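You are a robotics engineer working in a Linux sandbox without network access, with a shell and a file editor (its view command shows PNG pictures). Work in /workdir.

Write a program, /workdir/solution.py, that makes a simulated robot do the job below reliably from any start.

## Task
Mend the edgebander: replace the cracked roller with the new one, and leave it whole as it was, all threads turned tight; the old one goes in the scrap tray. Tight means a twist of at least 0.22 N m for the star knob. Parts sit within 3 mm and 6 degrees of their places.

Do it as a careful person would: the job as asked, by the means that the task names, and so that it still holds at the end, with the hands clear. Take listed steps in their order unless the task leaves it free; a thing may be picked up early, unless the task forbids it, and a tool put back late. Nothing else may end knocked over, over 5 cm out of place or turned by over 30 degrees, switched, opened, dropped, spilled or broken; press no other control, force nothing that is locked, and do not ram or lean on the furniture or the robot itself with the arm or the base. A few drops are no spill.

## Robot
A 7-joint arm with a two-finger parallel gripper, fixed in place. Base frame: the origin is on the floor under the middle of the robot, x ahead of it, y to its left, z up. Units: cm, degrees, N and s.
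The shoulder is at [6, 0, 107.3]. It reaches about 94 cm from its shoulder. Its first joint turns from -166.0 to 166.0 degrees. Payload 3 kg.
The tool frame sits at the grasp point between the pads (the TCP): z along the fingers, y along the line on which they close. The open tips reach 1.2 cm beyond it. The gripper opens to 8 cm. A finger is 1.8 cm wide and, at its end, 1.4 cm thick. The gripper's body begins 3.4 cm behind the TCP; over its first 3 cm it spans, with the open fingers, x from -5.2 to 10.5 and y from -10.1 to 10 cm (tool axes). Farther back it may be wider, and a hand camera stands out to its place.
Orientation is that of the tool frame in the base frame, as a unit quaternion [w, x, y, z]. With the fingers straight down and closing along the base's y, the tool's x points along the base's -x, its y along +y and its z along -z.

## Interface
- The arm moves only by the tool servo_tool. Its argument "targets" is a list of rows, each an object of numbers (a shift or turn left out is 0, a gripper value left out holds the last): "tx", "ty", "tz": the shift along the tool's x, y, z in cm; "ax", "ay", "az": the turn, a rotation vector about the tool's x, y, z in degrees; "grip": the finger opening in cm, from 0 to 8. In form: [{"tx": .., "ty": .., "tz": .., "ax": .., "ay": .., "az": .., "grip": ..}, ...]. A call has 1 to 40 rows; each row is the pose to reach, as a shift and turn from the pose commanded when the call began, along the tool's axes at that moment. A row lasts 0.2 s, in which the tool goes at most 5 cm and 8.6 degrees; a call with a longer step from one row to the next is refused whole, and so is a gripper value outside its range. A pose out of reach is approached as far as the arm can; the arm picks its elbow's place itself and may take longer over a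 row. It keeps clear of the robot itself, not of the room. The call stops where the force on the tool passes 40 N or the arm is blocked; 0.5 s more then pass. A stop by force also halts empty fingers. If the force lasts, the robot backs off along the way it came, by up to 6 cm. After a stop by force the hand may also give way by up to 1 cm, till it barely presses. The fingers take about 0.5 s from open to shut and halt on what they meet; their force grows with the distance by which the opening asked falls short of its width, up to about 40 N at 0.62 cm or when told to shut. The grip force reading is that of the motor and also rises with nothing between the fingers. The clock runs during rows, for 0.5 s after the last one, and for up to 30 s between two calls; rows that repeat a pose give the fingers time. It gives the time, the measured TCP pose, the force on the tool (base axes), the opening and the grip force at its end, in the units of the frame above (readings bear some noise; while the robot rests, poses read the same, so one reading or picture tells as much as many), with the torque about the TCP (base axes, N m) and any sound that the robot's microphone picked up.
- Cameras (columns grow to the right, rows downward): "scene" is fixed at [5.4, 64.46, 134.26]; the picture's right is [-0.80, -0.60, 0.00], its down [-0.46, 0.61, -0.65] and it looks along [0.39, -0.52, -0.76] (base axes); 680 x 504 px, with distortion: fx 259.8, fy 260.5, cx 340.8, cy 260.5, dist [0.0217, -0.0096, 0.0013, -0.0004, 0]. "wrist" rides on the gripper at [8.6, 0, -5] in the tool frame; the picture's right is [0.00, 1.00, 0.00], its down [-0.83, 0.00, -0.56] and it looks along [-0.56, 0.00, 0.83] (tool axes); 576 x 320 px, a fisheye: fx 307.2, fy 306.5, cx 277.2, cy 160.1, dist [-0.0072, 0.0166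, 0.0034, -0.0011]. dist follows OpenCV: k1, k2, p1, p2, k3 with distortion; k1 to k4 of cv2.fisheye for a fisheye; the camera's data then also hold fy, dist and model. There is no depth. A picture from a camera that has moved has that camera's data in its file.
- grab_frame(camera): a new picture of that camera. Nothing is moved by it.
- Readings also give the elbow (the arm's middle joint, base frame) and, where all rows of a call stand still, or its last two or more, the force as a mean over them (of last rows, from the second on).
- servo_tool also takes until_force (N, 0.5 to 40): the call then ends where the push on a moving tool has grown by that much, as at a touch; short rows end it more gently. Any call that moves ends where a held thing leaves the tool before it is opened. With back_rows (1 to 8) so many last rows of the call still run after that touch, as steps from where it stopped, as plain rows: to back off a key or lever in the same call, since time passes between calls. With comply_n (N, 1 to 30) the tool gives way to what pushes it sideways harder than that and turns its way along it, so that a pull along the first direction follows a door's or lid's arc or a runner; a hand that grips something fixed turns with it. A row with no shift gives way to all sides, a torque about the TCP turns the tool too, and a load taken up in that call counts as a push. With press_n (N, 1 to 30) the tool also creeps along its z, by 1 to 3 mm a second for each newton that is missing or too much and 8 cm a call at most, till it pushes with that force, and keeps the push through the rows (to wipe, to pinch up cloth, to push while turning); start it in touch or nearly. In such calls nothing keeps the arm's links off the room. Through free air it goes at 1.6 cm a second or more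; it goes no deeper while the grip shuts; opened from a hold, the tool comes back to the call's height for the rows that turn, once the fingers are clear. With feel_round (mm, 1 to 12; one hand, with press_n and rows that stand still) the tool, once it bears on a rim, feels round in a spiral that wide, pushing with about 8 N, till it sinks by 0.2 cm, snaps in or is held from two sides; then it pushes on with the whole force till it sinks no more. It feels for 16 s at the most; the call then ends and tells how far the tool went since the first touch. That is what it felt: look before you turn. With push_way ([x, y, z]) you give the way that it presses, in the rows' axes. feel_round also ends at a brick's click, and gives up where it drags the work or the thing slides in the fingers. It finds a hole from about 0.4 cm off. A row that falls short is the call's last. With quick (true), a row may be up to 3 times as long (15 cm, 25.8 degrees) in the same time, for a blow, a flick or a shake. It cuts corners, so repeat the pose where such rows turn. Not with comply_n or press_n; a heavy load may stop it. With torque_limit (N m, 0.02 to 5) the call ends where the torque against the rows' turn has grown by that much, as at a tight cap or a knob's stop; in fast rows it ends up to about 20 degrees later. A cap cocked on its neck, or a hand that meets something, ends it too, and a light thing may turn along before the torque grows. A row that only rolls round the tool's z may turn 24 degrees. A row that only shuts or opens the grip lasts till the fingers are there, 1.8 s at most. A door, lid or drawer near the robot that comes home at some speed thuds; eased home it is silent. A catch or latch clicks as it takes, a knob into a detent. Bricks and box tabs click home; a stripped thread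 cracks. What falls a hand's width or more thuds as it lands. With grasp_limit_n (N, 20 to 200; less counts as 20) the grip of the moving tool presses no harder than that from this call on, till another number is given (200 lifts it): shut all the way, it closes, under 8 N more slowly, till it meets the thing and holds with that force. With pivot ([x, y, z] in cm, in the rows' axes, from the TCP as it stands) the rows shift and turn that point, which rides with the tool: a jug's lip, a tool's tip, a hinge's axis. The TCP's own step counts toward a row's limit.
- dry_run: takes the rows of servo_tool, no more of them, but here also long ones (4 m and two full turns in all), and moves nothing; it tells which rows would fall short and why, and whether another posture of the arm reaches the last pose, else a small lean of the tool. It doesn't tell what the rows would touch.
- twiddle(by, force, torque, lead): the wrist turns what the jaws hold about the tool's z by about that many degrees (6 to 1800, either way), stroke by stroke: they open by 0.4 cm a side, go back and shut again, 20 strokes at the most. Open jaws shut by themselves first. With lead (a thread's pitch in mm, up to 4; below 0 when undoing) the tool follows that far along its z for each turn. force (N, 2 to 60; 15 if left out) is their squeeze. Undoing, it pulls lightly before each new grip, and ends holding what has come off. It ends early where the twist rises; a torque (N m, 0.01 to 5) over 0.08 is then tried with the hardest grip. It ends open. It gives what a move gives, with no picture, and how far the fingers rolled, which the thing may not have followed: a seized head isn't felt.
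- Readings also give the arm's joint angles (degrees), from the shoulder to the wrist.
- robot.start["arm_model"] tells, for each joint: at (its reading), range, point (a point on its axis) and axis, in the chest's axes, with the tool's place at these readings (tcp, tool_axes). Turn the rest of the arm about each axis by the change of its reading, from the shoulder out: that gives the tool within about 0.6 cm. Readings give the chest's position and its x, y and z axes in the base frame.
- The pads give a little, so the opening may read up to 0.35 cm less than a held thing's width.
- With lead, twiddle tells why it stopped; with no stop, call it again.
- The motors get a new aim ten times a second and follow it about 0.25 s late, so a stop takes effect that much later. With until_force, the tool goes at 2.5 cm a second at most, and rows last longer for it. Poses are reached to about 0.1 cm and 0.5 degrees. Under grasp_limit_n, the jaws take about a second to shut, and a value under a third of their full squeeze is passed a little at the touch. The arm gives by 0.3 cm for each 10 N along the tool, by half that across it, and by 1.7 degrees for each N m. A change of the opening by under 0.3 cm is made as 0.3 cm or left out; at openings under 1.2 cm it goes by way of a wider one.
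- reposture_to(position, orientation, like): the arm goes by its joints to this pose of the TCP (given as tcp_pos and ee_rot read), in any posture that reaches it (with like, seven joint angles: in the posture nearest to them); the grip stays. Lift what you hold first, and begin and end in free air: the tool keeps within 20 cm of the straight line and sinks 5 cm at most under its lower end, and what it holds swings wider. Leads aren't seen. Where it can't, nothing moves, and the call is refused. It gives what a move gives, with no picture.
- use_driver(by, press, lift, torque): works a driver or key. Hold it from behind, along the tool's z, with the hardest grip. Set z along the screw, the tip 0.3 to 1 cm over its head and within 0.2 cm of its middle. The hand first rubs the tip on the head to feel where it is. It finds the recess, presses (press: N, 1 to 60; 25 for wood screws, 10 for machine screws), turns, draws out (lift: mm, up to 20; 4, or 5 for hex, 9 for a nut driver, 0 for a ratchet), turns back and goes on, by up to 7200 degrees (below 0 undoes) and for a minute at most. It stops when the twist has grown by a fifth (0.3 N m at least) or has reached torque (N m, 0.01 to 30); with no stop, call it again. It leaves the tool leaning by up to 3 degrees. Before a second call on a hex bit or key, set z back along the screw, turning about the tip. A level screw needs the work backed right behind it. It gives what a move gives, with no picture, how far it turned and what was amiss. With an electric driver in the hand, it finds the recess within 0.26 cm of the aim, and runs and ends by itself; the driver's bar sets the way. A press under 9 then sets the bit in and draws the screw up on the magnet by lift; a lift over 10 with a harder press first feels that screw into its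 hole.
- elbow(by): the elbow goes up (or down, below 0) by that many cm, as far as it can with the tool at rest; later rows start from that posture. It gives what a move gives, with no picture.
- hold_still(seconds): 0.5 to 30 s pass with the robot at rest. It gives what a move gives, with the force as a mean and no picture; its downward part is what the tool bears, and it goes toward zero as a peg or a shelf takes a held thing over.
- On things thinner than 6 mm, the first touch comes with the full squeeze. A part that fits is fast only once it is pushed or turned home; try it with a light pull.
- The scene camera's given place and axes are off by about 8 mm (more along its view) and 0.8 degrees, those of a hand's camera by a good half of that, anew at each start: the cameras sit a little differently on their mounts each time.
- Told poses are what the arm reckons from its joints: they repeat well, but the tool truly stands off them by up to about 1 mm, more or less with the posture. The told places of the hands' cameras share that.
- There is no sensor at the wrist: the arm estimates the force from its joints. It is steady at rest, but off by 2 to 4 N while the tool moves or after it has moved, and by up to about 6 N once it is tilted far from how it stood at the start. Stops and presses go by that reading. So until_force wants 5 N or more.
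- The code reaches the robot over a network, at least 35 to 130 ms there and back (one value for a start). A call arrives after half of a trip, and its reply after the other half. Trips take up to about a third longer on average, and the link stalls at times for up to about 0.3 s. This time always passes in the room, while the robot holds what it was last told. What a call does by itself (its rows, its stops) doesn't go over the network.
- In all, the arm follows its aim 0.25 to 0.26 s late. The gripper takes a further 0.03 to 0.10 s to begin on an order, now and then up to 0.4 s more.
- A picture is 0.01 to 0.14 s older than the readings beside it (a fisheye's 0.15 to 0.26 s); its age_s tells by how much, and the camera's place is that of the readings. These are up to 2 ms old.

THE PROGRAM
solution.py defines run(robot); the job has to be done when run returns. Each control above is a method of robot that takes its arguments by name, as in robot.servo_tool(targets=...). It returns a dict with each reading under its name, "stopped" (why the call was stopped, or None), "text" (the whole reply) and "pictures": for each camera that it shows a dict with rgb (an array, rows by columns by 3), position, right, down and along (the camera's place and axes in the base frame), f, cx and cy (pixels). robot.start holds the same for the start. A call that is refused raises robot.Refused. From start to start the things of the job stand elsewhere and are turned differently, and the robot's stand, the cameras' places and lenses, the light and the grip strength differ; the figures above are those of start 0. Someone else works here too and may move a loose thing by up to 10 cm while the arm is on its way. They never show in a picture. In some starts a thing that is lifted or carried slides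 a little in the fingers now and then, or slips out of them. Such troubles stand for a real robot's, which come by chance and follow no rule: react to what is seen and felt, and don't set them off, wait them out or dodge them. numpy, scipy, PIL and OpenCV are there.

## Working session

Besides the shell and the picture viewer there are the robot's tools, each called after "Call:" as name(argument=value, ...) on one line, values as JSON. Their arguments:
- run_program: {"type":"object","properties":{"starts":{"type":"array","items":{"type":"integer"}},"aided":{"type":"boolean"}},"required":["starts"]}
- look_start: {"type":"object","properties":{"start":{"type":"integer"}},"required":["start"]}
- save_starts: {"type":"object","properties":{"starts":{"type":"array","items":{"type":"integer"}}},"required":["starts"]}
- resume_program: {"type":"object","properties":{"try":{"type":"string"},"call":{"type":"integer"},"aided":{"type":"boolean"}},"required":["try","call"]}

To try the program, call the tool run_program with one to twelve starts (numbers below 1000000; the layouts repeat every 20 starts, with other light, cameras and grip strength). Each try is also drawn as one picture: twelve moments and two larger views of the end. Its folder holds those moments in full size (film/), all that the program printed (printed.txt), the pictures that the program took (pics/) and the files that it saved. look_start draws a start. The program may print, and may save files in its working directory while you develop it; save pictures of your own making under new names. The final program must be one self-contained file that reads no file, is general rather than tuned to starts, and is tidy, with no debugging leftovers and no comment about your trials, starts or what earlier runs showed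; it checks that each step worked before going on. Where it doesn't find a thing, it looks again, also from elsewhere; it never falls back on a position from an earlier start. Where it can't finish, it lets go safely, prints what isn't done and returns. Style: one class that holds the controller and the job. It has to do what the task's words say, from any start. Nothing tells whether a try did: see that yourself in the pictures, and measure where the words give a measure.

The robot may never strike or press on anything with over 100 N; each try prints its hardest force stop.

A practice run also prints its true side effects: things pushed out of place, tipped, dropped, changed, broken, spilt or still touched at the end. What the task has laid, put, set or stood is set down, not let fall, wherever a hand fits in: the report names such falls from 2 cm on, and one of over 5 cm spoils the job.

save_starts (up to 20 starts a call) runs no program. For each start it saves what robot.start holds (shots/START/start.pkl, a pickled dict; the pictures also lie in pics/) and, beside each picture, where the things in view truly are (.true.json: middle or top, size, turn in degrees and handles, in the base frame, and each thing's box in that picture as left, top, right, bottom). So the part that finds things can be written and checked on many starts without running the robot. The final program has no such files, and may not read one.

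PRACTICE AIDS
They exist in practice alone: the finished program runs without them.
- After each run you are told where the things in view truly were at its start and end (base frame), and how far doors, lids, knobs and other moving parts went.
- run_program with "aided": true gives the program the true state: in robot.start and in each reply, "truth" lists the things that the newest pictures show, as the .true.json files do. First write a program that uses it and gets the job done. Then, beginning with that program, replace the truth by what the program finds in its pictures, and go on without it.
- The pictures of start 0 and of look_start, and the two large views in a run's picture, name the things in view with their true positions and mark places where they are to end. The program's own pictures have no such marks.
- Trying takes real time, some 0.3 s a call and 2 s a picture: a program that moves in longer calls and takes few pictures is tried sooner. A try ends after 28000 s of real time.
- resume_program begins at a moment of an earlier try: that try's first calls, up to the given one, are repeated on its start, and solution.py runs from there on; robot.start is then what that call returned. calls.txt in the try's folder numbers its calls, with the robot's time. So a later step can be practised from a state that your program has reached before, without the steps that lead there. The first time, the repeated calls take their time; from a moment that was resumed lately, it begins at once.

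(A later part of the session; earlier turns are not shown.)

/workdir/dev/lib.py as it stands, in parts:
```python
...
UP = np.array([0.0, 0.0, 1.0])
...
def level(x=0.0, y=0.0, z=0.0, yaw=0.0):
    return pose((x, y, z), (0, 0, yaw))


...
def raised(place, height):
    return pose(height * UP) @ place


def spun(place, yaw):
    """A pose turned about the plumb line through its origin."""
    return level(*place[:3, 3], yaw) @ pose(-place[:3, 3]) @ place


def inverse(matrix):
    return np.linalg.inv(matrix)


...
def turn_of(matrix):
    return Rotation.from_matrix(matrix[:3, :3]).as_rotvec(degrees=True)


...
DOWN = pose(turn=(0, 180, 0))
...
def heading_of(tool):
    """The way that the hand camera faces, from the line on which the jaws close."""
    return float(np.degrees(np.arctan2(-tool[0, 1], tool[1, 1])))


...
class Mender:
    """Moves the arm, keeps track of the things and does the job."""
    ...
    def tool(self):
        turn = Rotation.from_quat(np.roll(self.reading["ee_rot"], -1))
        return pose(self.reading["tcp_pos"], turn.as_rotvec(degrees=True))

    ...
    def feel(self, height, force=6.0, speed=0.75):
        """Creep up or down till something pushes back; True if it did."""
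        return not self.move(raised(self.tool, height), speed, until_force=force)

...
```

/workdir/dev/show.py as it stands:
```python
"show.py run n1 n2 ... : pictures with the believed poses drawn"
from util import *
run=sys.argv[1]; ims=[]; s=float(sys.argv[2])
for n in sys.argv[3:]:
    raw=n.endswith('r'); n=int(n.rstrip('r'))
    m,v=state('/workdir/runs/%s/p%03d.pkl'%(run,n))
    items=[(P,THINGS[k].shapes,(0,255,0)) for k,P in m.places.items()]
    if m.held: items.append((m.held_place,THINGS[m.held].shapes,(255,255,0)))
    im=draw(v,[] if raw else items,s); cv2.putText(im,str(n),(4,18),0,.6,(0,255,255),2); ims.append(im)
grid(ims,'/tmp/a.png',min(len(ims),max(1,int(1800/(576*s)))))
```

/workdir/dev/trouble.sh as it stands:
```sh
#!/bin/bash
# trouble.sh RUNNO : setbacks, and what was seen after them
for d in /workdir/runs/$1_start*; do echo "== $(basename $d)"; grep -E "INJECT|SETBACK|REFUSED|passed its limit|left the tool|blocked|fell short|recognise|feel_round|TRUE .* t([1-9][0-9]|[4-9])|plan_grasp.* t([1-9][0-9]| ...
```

Call:
run_program(starts=[15,16,17,18,19], aided=true)

```text
start 15: the program ran to its end; ended at 843 s after 310 calls; force stops 0; side effects: none; picture: runs/014_start15/film.png
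truly, at the start (base frame, cm): roller middle [13.6, 53.7, 76.1], turned 152.0 degrees; bridge bar middle [43.9, 42.5, 81.6], turned -45.0 degrees; star knob middle [42.1, 40.7, 83.2], turned -45.0 degrees; cracked roller middle [42.1, 40.7, 78.9], turned -45.0 degrees; scrap top [25.4, 60.8, 74.4], turned 10.0 degrees; scrap tray middle [25.4, 60.8, 75.4], turned 10.0 degrees
truly, at the end (base frame, cm): roller middle [42.1, 40.8, 78.9], turned 151.0 degrees; bridge bar middle [43.9, 42.5, 81.6], turned -44.0 degrees; star knob middle [42.1, 40.7, 83.2], turned -50.0 degrees; cracked roller middle [25.3, 60.7, 76.5], turned -45.0 degrees; scrap top [25.4, 60.8, 74.4], turned 10.0 degrees; scrap tray middle [25.4, 60.8, 75.4], turned 10.0 degrees; edgebander leaflet middle [50.3, 72.0, 87.3], turned -29.0 degrees
Setback in the step 'take off the star knob': the star knob slipped out of the fingers.
Setback in the step 'take off the star knob': the fingers missed the star knob.
Setback in the step 'fit the new roller': the new roller is no longer where it was.
Setback in the step 'screw the star knob tight': the star knob slipped out of the fingers.
The edgebander is mended.

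start 16: the program ran to its end; ended at 346 s after 121 calls; force stops 0; side effects: none; picture: runs/014_start16/film.png
truly, at the start (base frame, cm): roller middle [27.8, 32.5, 76.1], turned -41.0 degrees; bridge bar middle [43.9, 35.4, 81.6], turned -45.0 degrees; star knob middle [42.1, 33.7, 83.2], turned -45.0 degrees; cracked roller middle [42.1, 33.7, 78.9], turned -45.0 degrees; scrap top [16.5, 58.9, 74.4], turned 145.0 degrees; scrap tray middle [16.5, 58.9, 75.4], turned 145.0 degrees; edgebander leaflet middle [48.3, 64.7, 87.3], turned -57.0 degrees
truly, at the end (base frame, cm): roller middle [27.8, 32.5, 76.1], turned -41.0 degrees; bridge bar middle [47.4, 44.6, 74.5], turned -148.0 degrees; star knob middle [44.3, 22.7, 77.5], turned 165.0 degrees; cracked roller middle [42.1, 33.7, 78.9], turned -45.0 degrees; scrap top [16.5, 58.9, 74.4], turned 145.0 degrees; edgebander leaflet middle [48.3, 64.8, 87.3], turned -57.0 degrees; screw foot middle [63.9, 26.0, 75.6], turned -45.0 degrees; screw foot middle [69.9, 32.0, 75.6], turned -45.0 degrees; screw foot middle [57.8, 19.9, 75.6], turned -45.0 degrees; screw foot middle [51.8, 13.9, 75.6], turned -45.0 degrees; leg socket middle [69.8, 20.0, 75.7], turned -43.0 degrees; leg socket middle [75.8, 26.0, 75.7], turned -39.0 degrees; scrap tray middle [16.5, 58.9, 75.4], turned 145.0 degrees; leg socket middle [63.8, 14.0, 75.7], turned -47.0 degrees; leg socket middle [57.8, 8.0, 75.7], turned -51.0 degrees
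Setback in the step 'take off the bridge bar': the bridge bar slipped out of the fingers.
Setback in the step 'take off the bridge bar': the fingers have no room around the bridge bar.
Setback in the step 'take off the bridge bar': the fingers have no room around the bridge bar.
Setback in the step 'take off the bridge bar': the fingers have no room around the bridge bar.
Setback in the step 'take off the bridge bar': the fingers have no room around the bridge bar.
Setback in the step 'take off the bridge bar': the fingers have no room around the bridge bar.
Not done: take off the bridge bar; put the cracked roller in the scrap tray; fit the new roller; fit the bridge bar; screw the star knob tight; see that the cracked roller is still in the tray.

start 17: the program ran to its end; ended at 825 s after 307 calls; force stops 0; side effects: none; picture: runs/014_start17/film.png
truly, at the start (base frame, cm): roller middle [16.9, 44.4, 76.1], turned -51.0 degrees; bridge bar middle [43.9, 35.4, 81.6], turned -45.0 degrees; star knob middle [42.1, 33.7, 83.2], turned -45.0 degrees; cracked roller middle [42.1, 33.7, 78.9], turned -45.0 degrees; scrap top [14.1, 62.2, 74.4], turned -45.0 degrees; screw foot middle [51.8, 14.0, 75.6], turned -45.0 degrees; screw foot middle [57.8, 20.0, 75.6], turned -45.0 degrees
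truly, at the end (base frame, cm): roller middle [42.1, 33.6, 78.9], turned -51.0 degrees; bridge bar middle [43.9, 35.5, 81.6], turned -45.0 degrees; star knob middle [42.1, 33.7, 83.2], turned 10.0 degrees; cracked roller middle [14.3, 62.6, 76.5], turned -45.0 degrees; scrap top [14.1, 62.2, 74.4], turned -45.0 degrees; scrap tray middle [14.1, 62.2, 75.4], turned -45.0 degrees; edgebander leaflet middle [49.7, 71.5, 87.3], turned -36.0 degrees
Setback in the step 'take off the star knob': the star knob slipped out of the fingers.
Setback in the step 'take off the star knob': the star knob found nothing to stand on.
Setback in the step 'screw the star knob tight': the star knob slipped out of the fingers.
The edgebander is mended.

start 18: the program ran to its end; ended at 354 s after 122 calls; force stops 0; side effects: none; picture: runs/014_start18/film.png
truly, at the start (base frame, cm): roller middle [39.1, 34.6, 76.1], turned -54.0 degrees; bridge bar middle [54.5, 39.0, 81.6], turned -45.0 degrees; star knob middle [52.8, 37.2, 83.2], turned -45.0 degrees; cracked roller middle [52.8, 37.2, 78.9], turned -45.0 degrees; scrap top [24.7, 65.8, 74.4], turned -45.0 degrees; scrap tray middle [24.7, 65.8, 75.4], turned -45.0 degrees; edgebander leaflet middle [60.0, 68.8, 87.3], turned -54.0 degrees; screw foot middle [62.4, 17.5, 75.6], turned -45.0 degrees
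truly, at the end (base frame, cm): roller middle [39.1, 34.6, 76.1], turned -54.0 degrees; bridge bar middle [49.3, 38.6, 77.8], turned 141.0 degrees; star knob middle [55.2, 26.0, 77.5], turned 105.0 degrees; cracked roller middle [52.8, 37.2, 78.9], turned -45.0 degrees; scrap top [24.7, 65.8, 74.4], turned -45.0 degrees; screw foot middle [68.4, 23.5, 75.6], turned -45.0 degrees; screw foot middle [62.4, 17.5, 75.6], turned -45.0 degrees; screw foot middle [74.5, 29.5, 75.6], turned -45.0 degrees; edgebander leaflet middle [60.0, 68.8, 87.3], turned -54.0 degrees; screw foot middle [80.5, 35.5, 75.6], turned -45.0 degrees; leg socket middle [74.4, 17.5, 75.7], turned -47.0 degrees; leg socket middle [68.4, 11.5, 75.7], turned -51.0 degrees; leg socket middle [80.4, 23.5, 75.7], turned -43.0 degrees; scrap tray middle [24.7, 65.8, 75.4], turned -45.0 degrees; leg socket middle [86.4, 29.6, 75.7], turned -39.0 degrees
Setback in the step 'take off the bridge bar': the bridge bar slipped out of the fingers.
Setback in the step 'take off the bridge bar': the fingers have no room around the bridge bar.
Setback in the step 'take off the bridge bar': the fingers have no room around the bridge bar.
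Setback in the step 'take off the bridge bar': the fingers have no room around the bridge bar.
Setback in the step 'take off the bridge bar': the fingers have no room around the bridge bar.
Setback in the step 'take off the bridge bar': the fingers have no room around the bridge bar.
Not done: take off the bridge bar; put the cracked roller in the scrap tray; fit the new roller; fit the bridge bar; screw the star knob tight; see that the cracked roller is still in the tray.

start 19: the program ran to its end; ended at 753 s after 297 calls; force stops 0; side effects: none; picture: runs/014_start19/film.png
truly, at the start (base frame, cm): roller middle [16.3, 44.8, 76.1], turned -88.0 degrees; bridge bar middle [40.4, 39.0, 81.6], turned -45.0 degrees; star knob middle [38.6, 37.2, 83.2], turned -45.0 degrees; cracked roller middle [38.6, 37.2, 78.9], turned -45.0 degrees; scrap top [20.9, 58.3, 74.4], turned -172.0 degrees; scrap tray middle [20.9, 58.3, 75.4], turned -172.0 degrees
truly, at the end (base frame, cm): roller middle [38.6, 37.2, 78.9], turned -89.0 degrees; bridge bar middle [40.3, 39.0, 81.6], turned -45.0 degrees; star knob middle [38.6, 37.2, 83.2], turned 72.0 degrees; cracked roller middle [20.8, 58.2, 76.5], turned 25.0 degrees; scrap top [20.9, 58.3, 74.4], turned -172.0 degrees; scrap tray middle [20.9, 58.3, 75.4], turned -172.0 degrees; edgebander leaflet middle [44.8, 69.5, 87.3], turned -37.0 degrees
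Setback in the step 'put the cracked roller in the scrap tray': the cracked roller slipped out of the fingers.
Setback in the step 'screw the star knob tight': the star knob slipped out of the fingers.
The edgebander is mended.
```

```bash
cd /workdir && dev/trouble.sh 014 150
```

```text
== 014_start15
INJECT plan {('star knob', 'off'), ('star knob', 'on')}
recognise scrap tray (2.26 25.99 -0.98 y-34.6 t0.0)
INJECT slip of star knob row 1 of 24
SETBACK in set_down : the star knob slipped out of the fingers
recognise star knob (-0.01 0.02 7.60 y20.7 t0.0)
SETBACK in pick : the fingers missed the star knob
SETBACK in pick : the new roller is no longer where it was
recognise new roller (-8.17 36.80 -0.27 y-45.0 t0.0)
recognise new roller (-8.17 36.79 -0.28 y-45.0 t0.0)
INJECT slip of star knob row 1 of 7
SETBACK in thread_onto_spindle : the star knob slipped out of the fingers
recognise star knob (-5.64 -8.65 1.13 y-31.1 t0.0)
recognise star knob (-5.64 -8.64 1.13 y-30.3 t0.0)
== 014_start16
INJECT plan {('new roller', 'on'), ('bridge bar', 'off')}
recognise scrap tray (-0.27 36.07 -1.03 y100.1 t0.0)
INJECT slip of bridge bar row 2 of 6
SETBACK in set_down : the bridge bar slipped out of the fingers
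#98 pic 24 wrist TRUE bridge bar [11.5   4.02 -1.96] y-103 t180
recognise bridge bar (11.50 3.98 -1.90 y77.0 t0.0)
recognise bridge bar (11.49 4.00 -1.93 y77.2 t0.0)
SETBACK in plan_grasp : the fingers have no room around the bridge bar
== 014_start17
INJECT plan {('star knob', 'on'), ('star knob', 'off')}
recognise scrap tray (0.64 40.02 -1.02 y89.9 t0.0)
INJECT slip of star knob row 20 of 24
SETBACK in set_down : the star knob slipped out of the fingers
#75 pic 20 wrist TRUE star knob [-5.91  7.2   1.47] y-36 t90
recognise star knob (-6.00 7.32 1.56 y142.0 t90.0)
recognise star knob (-5.98 7.28 1.57 y144.1 t90.0)
plan_grasp [(-6.19 7.42 1.87 y144.1 t50.0) 5.40]
set_down [(-6.20 -9.50 1.31 y0.2 t9.9)]
SETBACK in set_down : the star knob found nothing to stand on
set_down [(-6.20 -9.50 1.31 y0.2 t9.9)]
INJECT slip of star knob row 1 of 7
SETBACK in thread_onto_spindle : the star knob slipped out of the fingers
recognise star knob (-5.20 -8.71 1.14 y-4.9 t0.0)
recognise star knob (-5.21 -8.66 1.14 y-4.6 t0.0)
== 014_start18
INJECT plan {('bridge bar', 'on'), ('bridge bar', 'off')}
recognise scrap tray (0.64 40.11 -1.02 y89.7 t0.0)
INJECT slip of bridge bar row 2 of 6
SETBACK in set_down : the bridge bar slipped out of the fingers
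#99 pic 24 wrist TRUE bridge bar [-1.42  3.46  1.27] y-174 t138
recognise bridge bar (-1.43 3.45 1.51 y5.9 t44.2)
recognise bridge bar (-1.42 3.43 1.48 y6.1 t44.0)
SETBACK in plan_grasp : the fingers have no room around the bridge bar
== 014_start19
INJECT plan {('star knob', 'on'), ('cracked roller', 'off')}
recognise scrap tray (2.37 27.46 -1.00 y-37.2 t0.0)
INJECT slip of cracked roller row 3 of 10
SETBACK in scrap_old_roller : the cracked roller slipped out of the fingers
recognise cracked roller (16.74 4.22 -0.30 y-45.1 t0.0)
recognise cracked roller (16.73 4.25 -0.28 y-45.1 t0.0)
INJECT slip of star knob row 2 of 7
SETBACK in thread_onto_spindle : the star knob slipped out of the fingers
recognise star knob (-3.99 -6.02 1.14 y-29.8 t0.0)
recognise star knob (-4.03 -6.00 1.17 y-29.3 t0.0)
plan_grasp [(-4.03 -6.00 2.15 y0.7 t15.0) 5.40]
```

```bash
cd /workdir && grep -A48 "INJECT slip of star knob row 1 of 24" runs/014_start15/log.txt | grep -v "measure star" | cut -c1-330 | tail -n +14; echo; grep -A32 "plan_grasp ..-6.19 7.42" runs/014_start17/log.txt | cut -c1-170
```

```text
      #76 pic 20 wrist TRUE star knob [-0.02  0.06  7.58] y21 t0
inspect [star knob (-0.57 -0.76 9.36 y-177.5 t1.2)]
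      #77 servo t287  (-0.60 -4.72 17.34 y0.1 t0.1) o7.03 F[-0.6, 1.0, -0.1] Tz-0.16 q7 5  
      #78 pic 21 wrist
      #79 servo t289  (-0.58 3.19 17.39 y0.1 t0.3) o7.03 F[0.2, -0.6, -0.1] Tz0.15 q7 14  
      #80 pic 22 wrist
   recognise star knob (-0.01 0.02 7.60 y20.7 t0.0)
   plan_grasp [(-0.01 0.02 8.45 y-9.3 t0.0) 5.40]
      #81 servo t295  (-0.58 3.20 17.39 y0.1 t0.4) o5.43 F[0.1, 0.1, 0.2] Tz0.02 q7 14  
      #82 servo t296  (0.02 -0.01 17.42 y-9.3 t0.3) o5.43 F[-0.4, 0.5, 0.5] Tz0.07 q7 19  
      #83 servo t298  (0.03 0.02 13.96 y-9.2 t0.2) o5.43 F[-0.4, -0.2, 0.2] Tz0.08 q7 22  
      #84 pic 23 wrist
      #85 servo t300 {'until_force': 8} (-0.04 -0.04 10.84 y-9.2 t0.2) o5.43 F[0.2, 0.5, 1.4] Tz0.15 q7 25  
      #86 pic 24 wrist
      #87 servo t303 {'until_force': 8} (0.08 -0.01 8.38 y-8.8 t0.2) o5.43 F[0.6, 0.5, 1.2] Tz0.07 q7 26  
      #88 servo t304  (0.09 -0.01 8.51 y-8.8 t0.3) o5.43 F[0.1, -0.3, 0.7] Tz0.04 q7 26  
      #89 servo t305  (-0.00 0.05 8.42 y-9.3 t0.2) o5.43 F[0.4, 0.5, 0.6] Tz-0.21 q7 27  
      #90 servo t306  (-0.02 -0.08 8.38 y-8.8 t0.5) o5.43 F[0.9, 0.5, 0.2] Tz0.01 q7 26  

   plan_grasp [(-6.19 7.42 1.87 y144.1 t50.0) 5.40]
      #85 servo t310  (-5.99 11.28 11.05 y-0.4 t0.2) o5.40 F[2.7, -1.7, 0.8] Tz0.11 q7 26  
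      #86 servo t312  (-6.00 10.36 11.02 y36.0 t12.6) o5.40 F[0.4, -0.6, 0.2] Tz0.01 q7 -1  
      #87 servo t314  (-6.11 9.42 11.06 y71.6 t24.8) o5.40 F[0.2, 1.0, 0.7] Tz0.01 q7 -22  
      #88 servo t317  (-6.19 8.34 11.06 y108.3 t37.6) o5.40 F[1.1, 0.7, -0.1] Tz-0.17 q7 -36  
      #89 servo t319  (-6.16 7.45 11.07 y144.4 t49.9) o5.40 F[0.6, -1.2, -1.3] Tz0.05 q7 -32  
      #90 servo t322 {'until_force': 10} (-6.16 7.42 7.37 y143.9 t50.0) o5.40 F[0.6, -1.4, -1.1] Tz0.05 q7 -29  
      #91 pic 25 wrist
   measure star knob 0.76 (-5.83 7.23 1.57 y143.8 t90.0)
      #92 servo t324 {'until_force': 8} (-6.03 7.36 4.37 y143.9 t50.0) o5.40 F[0.3, -0.8, -0.5] Tz0.06 q7 -27  
      #93 pic 26 wrist
   measure star knob 0.80 (-5.85 7.22 1.58 y143.8 t90.0)
      #94 servo t327 {'until_force': 8} (-6.00 7.38 1.90 y143.3 t50.1) o5.40 F[1.0, -1.1, -0.2] Tz0.01 q7 -26  
      #95 servo t328  (-6.10 7.32 1.91 y144.2 t50.0) o5.40 F[0.7, -1.1, 0.3] Tz0.00 q7 -26  
      #96 servo t329  (-6.01 7.40 1.91 y144.2 t50.0) o5.40 F[0.4, -1.4, -1.1] Tz0.05 q7 -26  
      #97 servo t330  (-6.08 7.37 1.84 y143.2 t50.1) o5.40 F[1.3, -0.4, -0.4] Tz-0.23 q7 -25  
      #98 servo t332  (-6.08 7.37 1.82 y143.2 t50.1) o3.48 F[1.4, -0.4, -0.3] Tz-0.23 q7 -25  
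      #99 servo t333 {'until_force': 15} (-6.05 7.36 2.83 y143.2 t50.1) o3.48 F[1.3, -2.3, -1.9] Tz0.07 q7 -26  
park []
set_down [(-6.20 -9.50 1.31 y0.2 t9.9)]
      #100 servo t336  (-6.08 7.39 6.69 y143.2 t50.1) o3.47 F[2.1, -1.5, -3.3] Tz0.07 q7 -29  
      #101 servo t338  (-6.15 3.18 6.74 y107.5 t30.1) o3.47 F[-1.1, 0.1, -1.7] Tz0.18 q7 -36  
      #102 servo t341  (-6.20 -1.13 6.73 y71.6 t10.3) o3.47 F[1.2, 0.4, -1.5] Tz-0.02 q7 -32  
      #103 servo t343  (-6.34 -5.28 6.74 y35.7 t10.3) o3.47 F[0.4, 0.4, 0.0] Tz0.11 q7 -15  
      #104 servo t346  (-6.37 -9.51 6.70 y0.2 t29.9) o3.48 F[-0.2, 0.1, -1.0] Tz-0.16 q7 6  
      #105 servo t348 {'until_force': 10} (-6.38 -9.46 3.13 y-0.2 t30.0) o3.48 F[1.0, -0.5, -0.4] Tz0.01 q7 -7  
      #106 servo t351 {'until_force': 6.0} (-6.32 -9.51 1.87 y-0.4 t29.8) o3.48 F[1.3, -0.9, -0.4] Tz0.01 q7 -25  
SETBACK in set_down : the star knob found nothing to stand on
let_go []
park []
set_down [(-6.20 -9.50 1.31 y0.2 t9.9)]
      #107 servo t353  (-6.37 -9.51 3.07 y-0.3 t29.7) o3.48 F[2.1, 0.2, -2.1] Tz-0.02 q7 -24  
      #108 servo t357 {'until_force': 6.0} (-6.27 -9.58 1.55 y-0.2 t29.4) o3.48 F[1.3, -0.7, 1.4] Tz0.06 q7 -26 STOP stopped in row 13: the force on the tool changed by a
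```

```bash
cd /workdir && grep -B6 -A8 "INJECT slip" runs/014_start16/log.txt | cut -c1-200;  grep -B4 -A6 "INJECT slip of crack" runs/014_start19/log.txt | cut -c1-200; cd dev; python3 show.py 014_start18 1.1 24r 26 27 28
```

```text
      #88 servo t306  (2.55 0.01 6.03 y-0.1 t0.4) o5.22 F[-1.0, -0.9, 1.5] Tz0.05 q7 16  
      #89 servo t308  (2.55 0.01 6.03 y-0.1 t0.5) o3.12 F[-0.9, -0.9, 1.5] Tz0.05 q7 16  
      #90 servo t311 {'until_force': 15} (2.53 -0.02 9.18 y-0.1 t0.4) o3.12 F[-0.3, -2.6, -1.0] Tz0.06 q7 12  
park []
set_down [(-6.20 4.00 0.50 y-19.9 t0.5)]
      #91 servo t312  (2.54 -0.01 9.56 y-0.1 t0.4) o3.12 F[-0.5, -2.4, -1.8] Tz0.07 q7 12  
INJECT slip of bridge bar row 2 of 6
      #92 servo t314  (-6.19 3.98 9.53 y-20.0 t0.4) o0.00 F[0.1, -0.8, 0.4] Tz0.13 q7 30  
      #93 servo t315  (-6.19 3.98 9.52 y-20.0 t0.3) o0.00 F[0.0, -0.8, 0.4] Tz0.14 q7 30  
SETBACK in set_down : the bridge bar slipped out of the fingers
let_go []
      #94 servo t316  (-6.16 4.10 11.60 y-20.0 t0.4) o0.00 F[-0.3, -1.1, -1.0] Tz-0.09 q7 26  
take_off [bridge bar]
pick [bridge bar]
find [bridge bar]
      #112 servo t336 {'until_force': 8} (-0.02 0.07 4.00 y-0.1 t0.2) o6.23 F[-0.3, -0.8, 1.5] Tz0.18 q7 25  
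      #113 servo t338  (-0.02 0.00 4.01 y-0.3 t0.2) o4.20 F[0.3, -3.9, 1.9] Tz0.17 q7 25  
      #114 servo t341 {'until_force': 15} (-0.00 0.08 11.32 y-0.3 t0.2) o4.20 F[1.6, -0.6, -0.9] Tz0.09 q7 15  
      #115 servo t342  (-0.03 0.07 11.73 y-0.1 t0.1) o4.20 F[0.3, -0.4, 0.5] Tz0.09 q7 14  
INJECT slip of cracked roller row 3 of 10
      #116 servo t345  (1.49 16.87 11.74 y-0.1 t0.3) o0.00 F[2.2, -0.4, 0.5] Tz0.12 q7 37  heard: thud
      #117 servo t346  (1.50 16.86 11.75 y-0.1 t0.3) o0.00 F[2.3, -0.4, 0.5] Tz0.12 q7 37  
SETBACK in scrap_old_roller : the cracked roller slipped out of the fingers
let_go []
      #118 servo t347  (1.48 16.87 14.93 y-0.3 t0.3) o0.00 F[1.2, -0.8, 1.2] Tz-0.07 q7 35  
scrap_old_roller []
```

View /tmp/a.png

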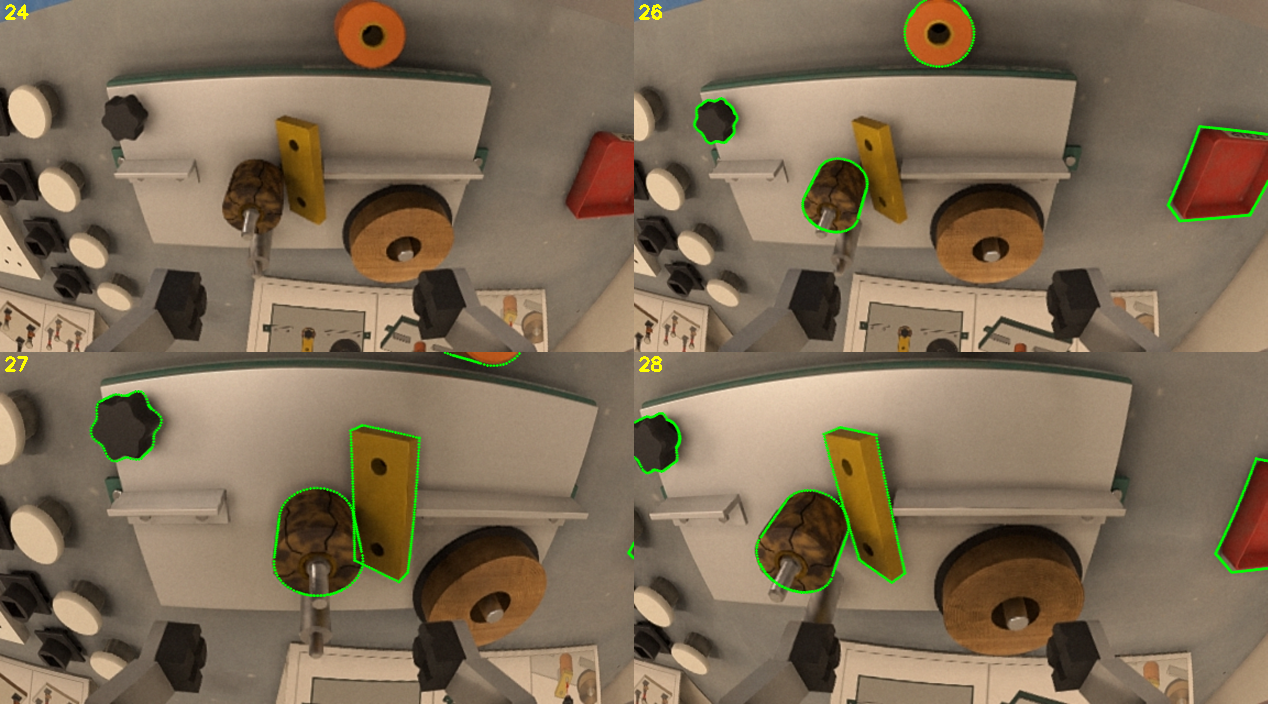

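```bash
cd /workdir && grep -A22 "#90 servo" runs/014_start15/log.txt | grep -v "measure star" | cut -c1-420
```

```text
      #90 servo t306  (-0.02 -0.08 8.38 y-8.8 t0.5) o5.43 F[0.9, 0.5, 0.2] Tz0.01 q7 26  
      #91 servo t308  (0.01 0.05 8.39 y-8.6 t0.6) o3.04 F[-0.6, 2.9, 0.8] Tz0.01 q7 26  
      #92 servo t310  (0.00 0.06 8.38 y-8.6 t0.6) o3.04 F[-1.3, 3.6, 1.1] Tz-0.04 q7 26  
      #93 twidd t349 {'by': -1080, 'lead': -1.25, 'torque': 1.0} (-2.32 -1.17 8.58 y-162.4 t0.9) o0.00 F[-0.2, 0.7, 0.9] Tz0.11 q7 -162 STOP the grip shut on nothing fingers rolled: -371.0 | strokes: 3
      #94 servo t350  (-2.32 -1.17 8.59 y-162.4 t0.9) o0.00 F[-0.2, 0.8, 0.8] Tz0.10 q7 -162  
SETBACK in pick : the fingers missed the star knob
let_go []
      #95 servo t351  (-2.31 -1.14 10.96 y-162.4 t0.9) o0.00 F[0.6, 0.6, -0.8] Tz-0.18 q7 -164  
take_off [star knob]
pick [star knob]
find [star knob]
      #96 servo t353  (-2.35 -1.15 15.62 y-162.4 t0.9) o0.00 F[0.5, 0.2, 0.1] Tz-0.06 q7 -168  
      #97 servo t354  (-2.34 -1.14 15.62 y-162.4 t0.9) o6.99 F[0.6, 0.2, 0.0] Tz-0.06 q7 -168  
      #98 servo t359  (-1.09 -0.56 15.56 y99.1 t0.6) o6.99 F[-0.1, 0.5, 0.9] Tz0.07 q7 -81  
      #99 servo t364  (0.03 0.03 15.60 y-0.1 t0.3) o6.99 F[0.4, 0.9, 0.9] Tz-0.14 q7 13  
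      #100 pic 25 wrist TRUE star knob [-0.02  0.06  7.58] y4 t0
   plan_grasp [(0.09 0.00 8.32 y-25.7 t0.0) 5.40]
      #101 servo t365  (0.03 0.03 15.60 y-0.1 t0.3) o5.40 F[0.4, 0.7, 0.6] Tz-0.15 q7 13  
      #102 servo t367  (0.11 0.04 15.59 y-25.6 t0.3) o5.40 F[-0.1, 0.8, 0.5] Tz-0.07 q7 38  
      #103 servo t368  (0.05 0.01 13.87 y-26.2 t0.4) o5.40 F[-0.1, 0.4, 1.2] Tz0.04 q7 39  
      #104 pic 26 wrist
```

```bash
cd /workdir && grep -E "#10[4-9] " runs/014_start17/log.txt | cut -c1-520; grep -nE "^ *10[4-8]\b" runs/014_start17/calls.txt | cut -c1-300; head -c 600 runs/014_start17/calls.txt
```

```text
      #104 servo t346  (-6.37 -9.51 6.70 y0.2 t29.9) o3.48 F[-0.2, 0.1, -1.0] Tz-0.16 q7 6  
      #105 servo t348 {'until_force': 10} (-6.38 -9.46 3.13 y-0.2 t30.0) o3.48 F[1.0, -0.5, -0.4] Tz0.01 q7 -7  
      #106 servo t351 {'until_force': 6.0} (-6.32 -9.51 1.87 y-0.4 t29.8) o3.48 F[1.3, -0.9, -0.4] Tz0.01 q7 -25  
      #107 servo t353  (-6.37 -9.51 3.07 y-0.3 t29.7) o3.48 F[2.1, 0.2, -2.1] Tz-0.02 q7 -24  
      #108 servo t357 {'until_force': 6.0} (-6.27 -9.58 1.55 y-0.2 t29.4) o3.48 F[1.3, -0.7, 1.4] Tz0.06 q7 -26 STOP stopped in row 13: the force on the tool changed by as much as was asked; the commanded pose now lies on the r 
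      #109 servo t358  (-6.26 -9.58 1.55 y-0.2 t29.4) o4.68 F[1.3, -0.6, 0.9] Tz0.07 q7 -26  
104:104 345.9 s servo_tool
105:105 348.3 s servo_tool
106:106 351.2 s servo_tool
107:107 353.4 s servo_tool
108:108 356.7 s servo_tool
1 0.1 s grab_frame
2 2.7 s servo_tool
3 5.0 s servo_tool
4 5.1 s grab_frame
5 7.0 s servo_tool
6 8.6 s servo_tool
7 8.7 s grab_frame
8 10.2 s servo_tool
9 12.2 s servo_tool
10 12.4 s grab_frame
11 16.3 s servo_tool
12 16.4 s grab_frame
13 20.4 s servo_tool
14 20.5 s grab_frame
15 24.4 s servo_tool
16 24.5 s grab_frame
17 28.4 s servo_tool
18 29.5 s servo_tool
19 29.6 s grab_frame
20 32.7 s servo_tool
21 33.7 s servo_tool
22 39.1 s servo_tool
23 40.1 s servo_tool
24 45.8 s servo_tool
25 47.0 s servo_tool
26 49.6 s servo_tool
27 49.7 s grab_frame
28 49.9 s grab_frame
29 51.0 s servo_tool
30 52.0
```

```bash
cd /workdir && cp dev/lib.py solution.py && cat >> solution.py <<'EOF'
def run(robot):
    m = Mender(robot)
    print(m.reading['joint angles'], m.reading['tcp_pos'])
    m.feel(-2.3)
    print(m.reading['text'])
    print({k: v for k, v in m.reading.items() if k not in ('text', 'pictures', 'truth')})
EOF
```

```text
(no output)
```

Call:
resume_program(try="014_start17", call=105)

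```text
start 17: the program ran to its end; ended at 351 s after 1 calls; force stops 0; side effects: eb knob is still touched; picture: runs/015_start17/film.png
truly, at the start (base frame, cm): roller middle [16.9, 44.4, 76.1], turned -51.0 degrees; bridge bar middle [43.9, 35.4, 81.6], turned -45.0 degrees; star knob middle [42.1, 33.7, 83.2], turned -45.0 degrees; cracked roller middle [42.1, 33.7, 78.9], turned -45.0 degrees; scrap top [14.1, 62.2, 74.4], turned -45.0 degrees; screw foot middle [51.8, 14.0, 75.6], turned -45.0 degrees; screw foot middle [57.8, 20.0, 75.6], turned -45.0 degrees
truly, at the end (base frame, cm): roller middle [16.9, 44.4, 76.1], turned -51.0 degrees; bridge bar middle [43.9, 35.4, 81.6], turned -45.0 degrees; star knob middle [44.5, 22.7, 78.0], turned 76.0 degrees; cracked roller middle [42.1, 33.7, 78.9], turned -45.0 degrees; screw foot middle [51.8, 14.0, 75.6], turned -45.0 degrees; screw foot middle [57.8, 20.0, 75.6], turned -45.0 degrees; screw foot middle [63.8, 26.0, 75.6], turned -45.0 degrees; leg socket middle [57.8, 8.0, 75.7], turned -51.0 degrees; leg socket middle [63.8, 14.0, 75.7], turned -47.0 degrees; leg socket middle [69.8, 20.0, 75.7], turned -43.0 degrees; screw foot middle [69.8, 32.0, 75.6], turned -45.0 degrees; leg socket middle [75.8, 26.1, 75.7], turned -39.0 degrees; cupboard floor middle [82.1, 2.2, 74.9], turned -45.0 degrees
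[16.5, 26.5, 6.0, 157.6, -16.8, -32.9, -7.3] [44.27, 22.48, 79.54]
time_s: 351.2
tcp_pos: [44.34, 22.5, 78.3]
ee_rot: [0.236, -0.368, 0.894, 0.101]
ft_force: [1.3, -0.9, -0.4]
ft_torque: [0.09, 0.23, 0.01]
opening: 3.48
finger_force: 33.0
joint angles: [0.1, 31.2, 24.7, 157.1, -1.0, -32.9, -25.2]
elbow: [28.8, 3.49, 130.52]
out of reach, approached as far as the arm can: row 11 (row 11: joint 6 at its end (1 is at the shoulder); short by 0.3 cm and 0.0 degrees)
joints allow a turn about the tool's z of: [150.0, -200.0]
chest position: [0.01, 0.01, 107.31]
chest axes: [[1.0, 0.0, 0.0], [0.0, 1.0, 0.0], [0.0, 0.0, 1.0]]
{'stopped': None, 'time_s': 351.2, 'tcp_pos': [44.34, 22.5, 78.3], 'ee_rot': [0.236, -0.368, 0.894, 0.101], 'ft_force': [1.3, -0.9, -0.4], 'ft_torque': [0.09, 0.23, 0.01], 'opening': 3.48, 'finger_force': 33.0, 'joint angles': [0.1, 31.2, 24.7, 157.1, -1.0, -32.9, -25.2], 'elbow': [28.8, 3.49, 130.52], 'out of reach, approached as far as the arm can': 'row 11 (row 11: joint 6 at its end (1 is at the shoulder); short by 0.3 cm and 0.0 degrees)', "joints allow a turn about the tool's z of": [150.0, -200.0], 'chest position': [0.01, 0.01, 107.31], 'chest axes': [[1.0, 0.0, 0.0], [0.0, 1.0, 0.0], [0.0, 0.0, 1.0]]}
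```

```bash
cd /workdir && cp dev/lib.py solution.py && cat >> solution.py <<'EOF'
def run(robot):
    m = Mender(robot)
    def dry(goals):
        rows = []
        for g in goals:
            s = inverse(m.tool) @ g
            rows.append(dict(zip(("tx", "ty", "tz", "ax", "ay", "az"), map(float, [*s[:3, 3], *turn_of(s)]))))
        r = robot.dry_run(targets=rows)
        print({k: v for k, v in r.items() if k not in ('pictures', 'truth')})
    dry([raised(m.tool, 3)])
    dry([raised(m.tool, 3), raised(m.tool, -2.3)])
    up = level(*m.tool[:3, 3] + 8 * UP, heading_of(m.tool)) @ DOWN
    dry([up, spun(up, 90), spun(up, 179), spun(up, 270)])
    dry([up, spun(up, -90), spun(up, -179), spun(up, -270)])
EOF
```

```text
(no output)
```

Call:
resume_program(try="014_start17", call=105)

```text
start 17: the program ran to its end; ended at 349 s after 4 calls; force stops 0; side effects: eb knob is still touched; picture: runs/016_start17/film.png
truly, at the start (base frame, cm): roller middle [16.9, 44.4, 76.1], turned -51.0 degrees; bridge bar middle [43.9, 35.4, 81.6], turned -45.0 degrees; star knob middle [42.1, 33.7, 83.2], turned -45.0 degrees; cracked roller middle [42.1, 33.7, 78.9], turned -45.0 degrees; scrap top [14.1, 62.2, 74.4], turned -45.0 degrees; screw foot middle [51.8, 14.0, 75.6], turned -45.0 degrees; screw foot middle [57.8, 20.0, 75.6], turned -45.0 degrees
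truly, at the end (base frame, cm): bridge bar middle [43.9, 35.4, 81.6], turned -45.0 degrees; star knob middle [44.5, 22.7, 79.3], turned 75.0 degrees; cracked roller middle [42.1, 33.7, 78.9], turned -45.0 degrees; screw foot middle [51.8, 14.0, 75.6], turned -45.0 degrees; screw foot middle [57.8, 20.0, 75.6], turned -45.0 degrees; screw foot middle [63.8, 26.0, 75.6], turned -45.0 degrees; leg socket middle [57.8, 8.0, 75.7], turned -51.0 degrees; leg socket middle [63.8, 14.0, 75.7], turned -47.0 degrees; leg socket middle [69.8, 20.0, 75.7], turned -43.0 degrees; screw foot middle [69.8, 32.0, 75.6], turned -45.0 degrees; leg socket middle [75.8, 26.1, 75.7], turned -39.0 degrees; cupboard floor middle [82.1, 2.2, 74.9], turned -45.0 degrees
{'stopped': None, 'text': 'every row is in reach', 'every row is in reach': ''}
{'stopped': None, 'text': 'would fall short: row 2 (row 2: joint 6 at its end (1 is at the shoulder); short by 1.3 cm and 0.0 degrees; another posture of the arm reaches the last pose)', 'would fall short': 'row 2 (row 2: joint 6 at its end (1 is at the shoulder); short by 1.3 cm and 0.0 degrees; another posture of the arm reaches the last pose)'}
{'stopped': None, 'text': 'every row is in reach', 'every row is in reach': ''}
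{'stopped': None, 'text': 'every row is in reach', 'every row is in reach': ''}
```

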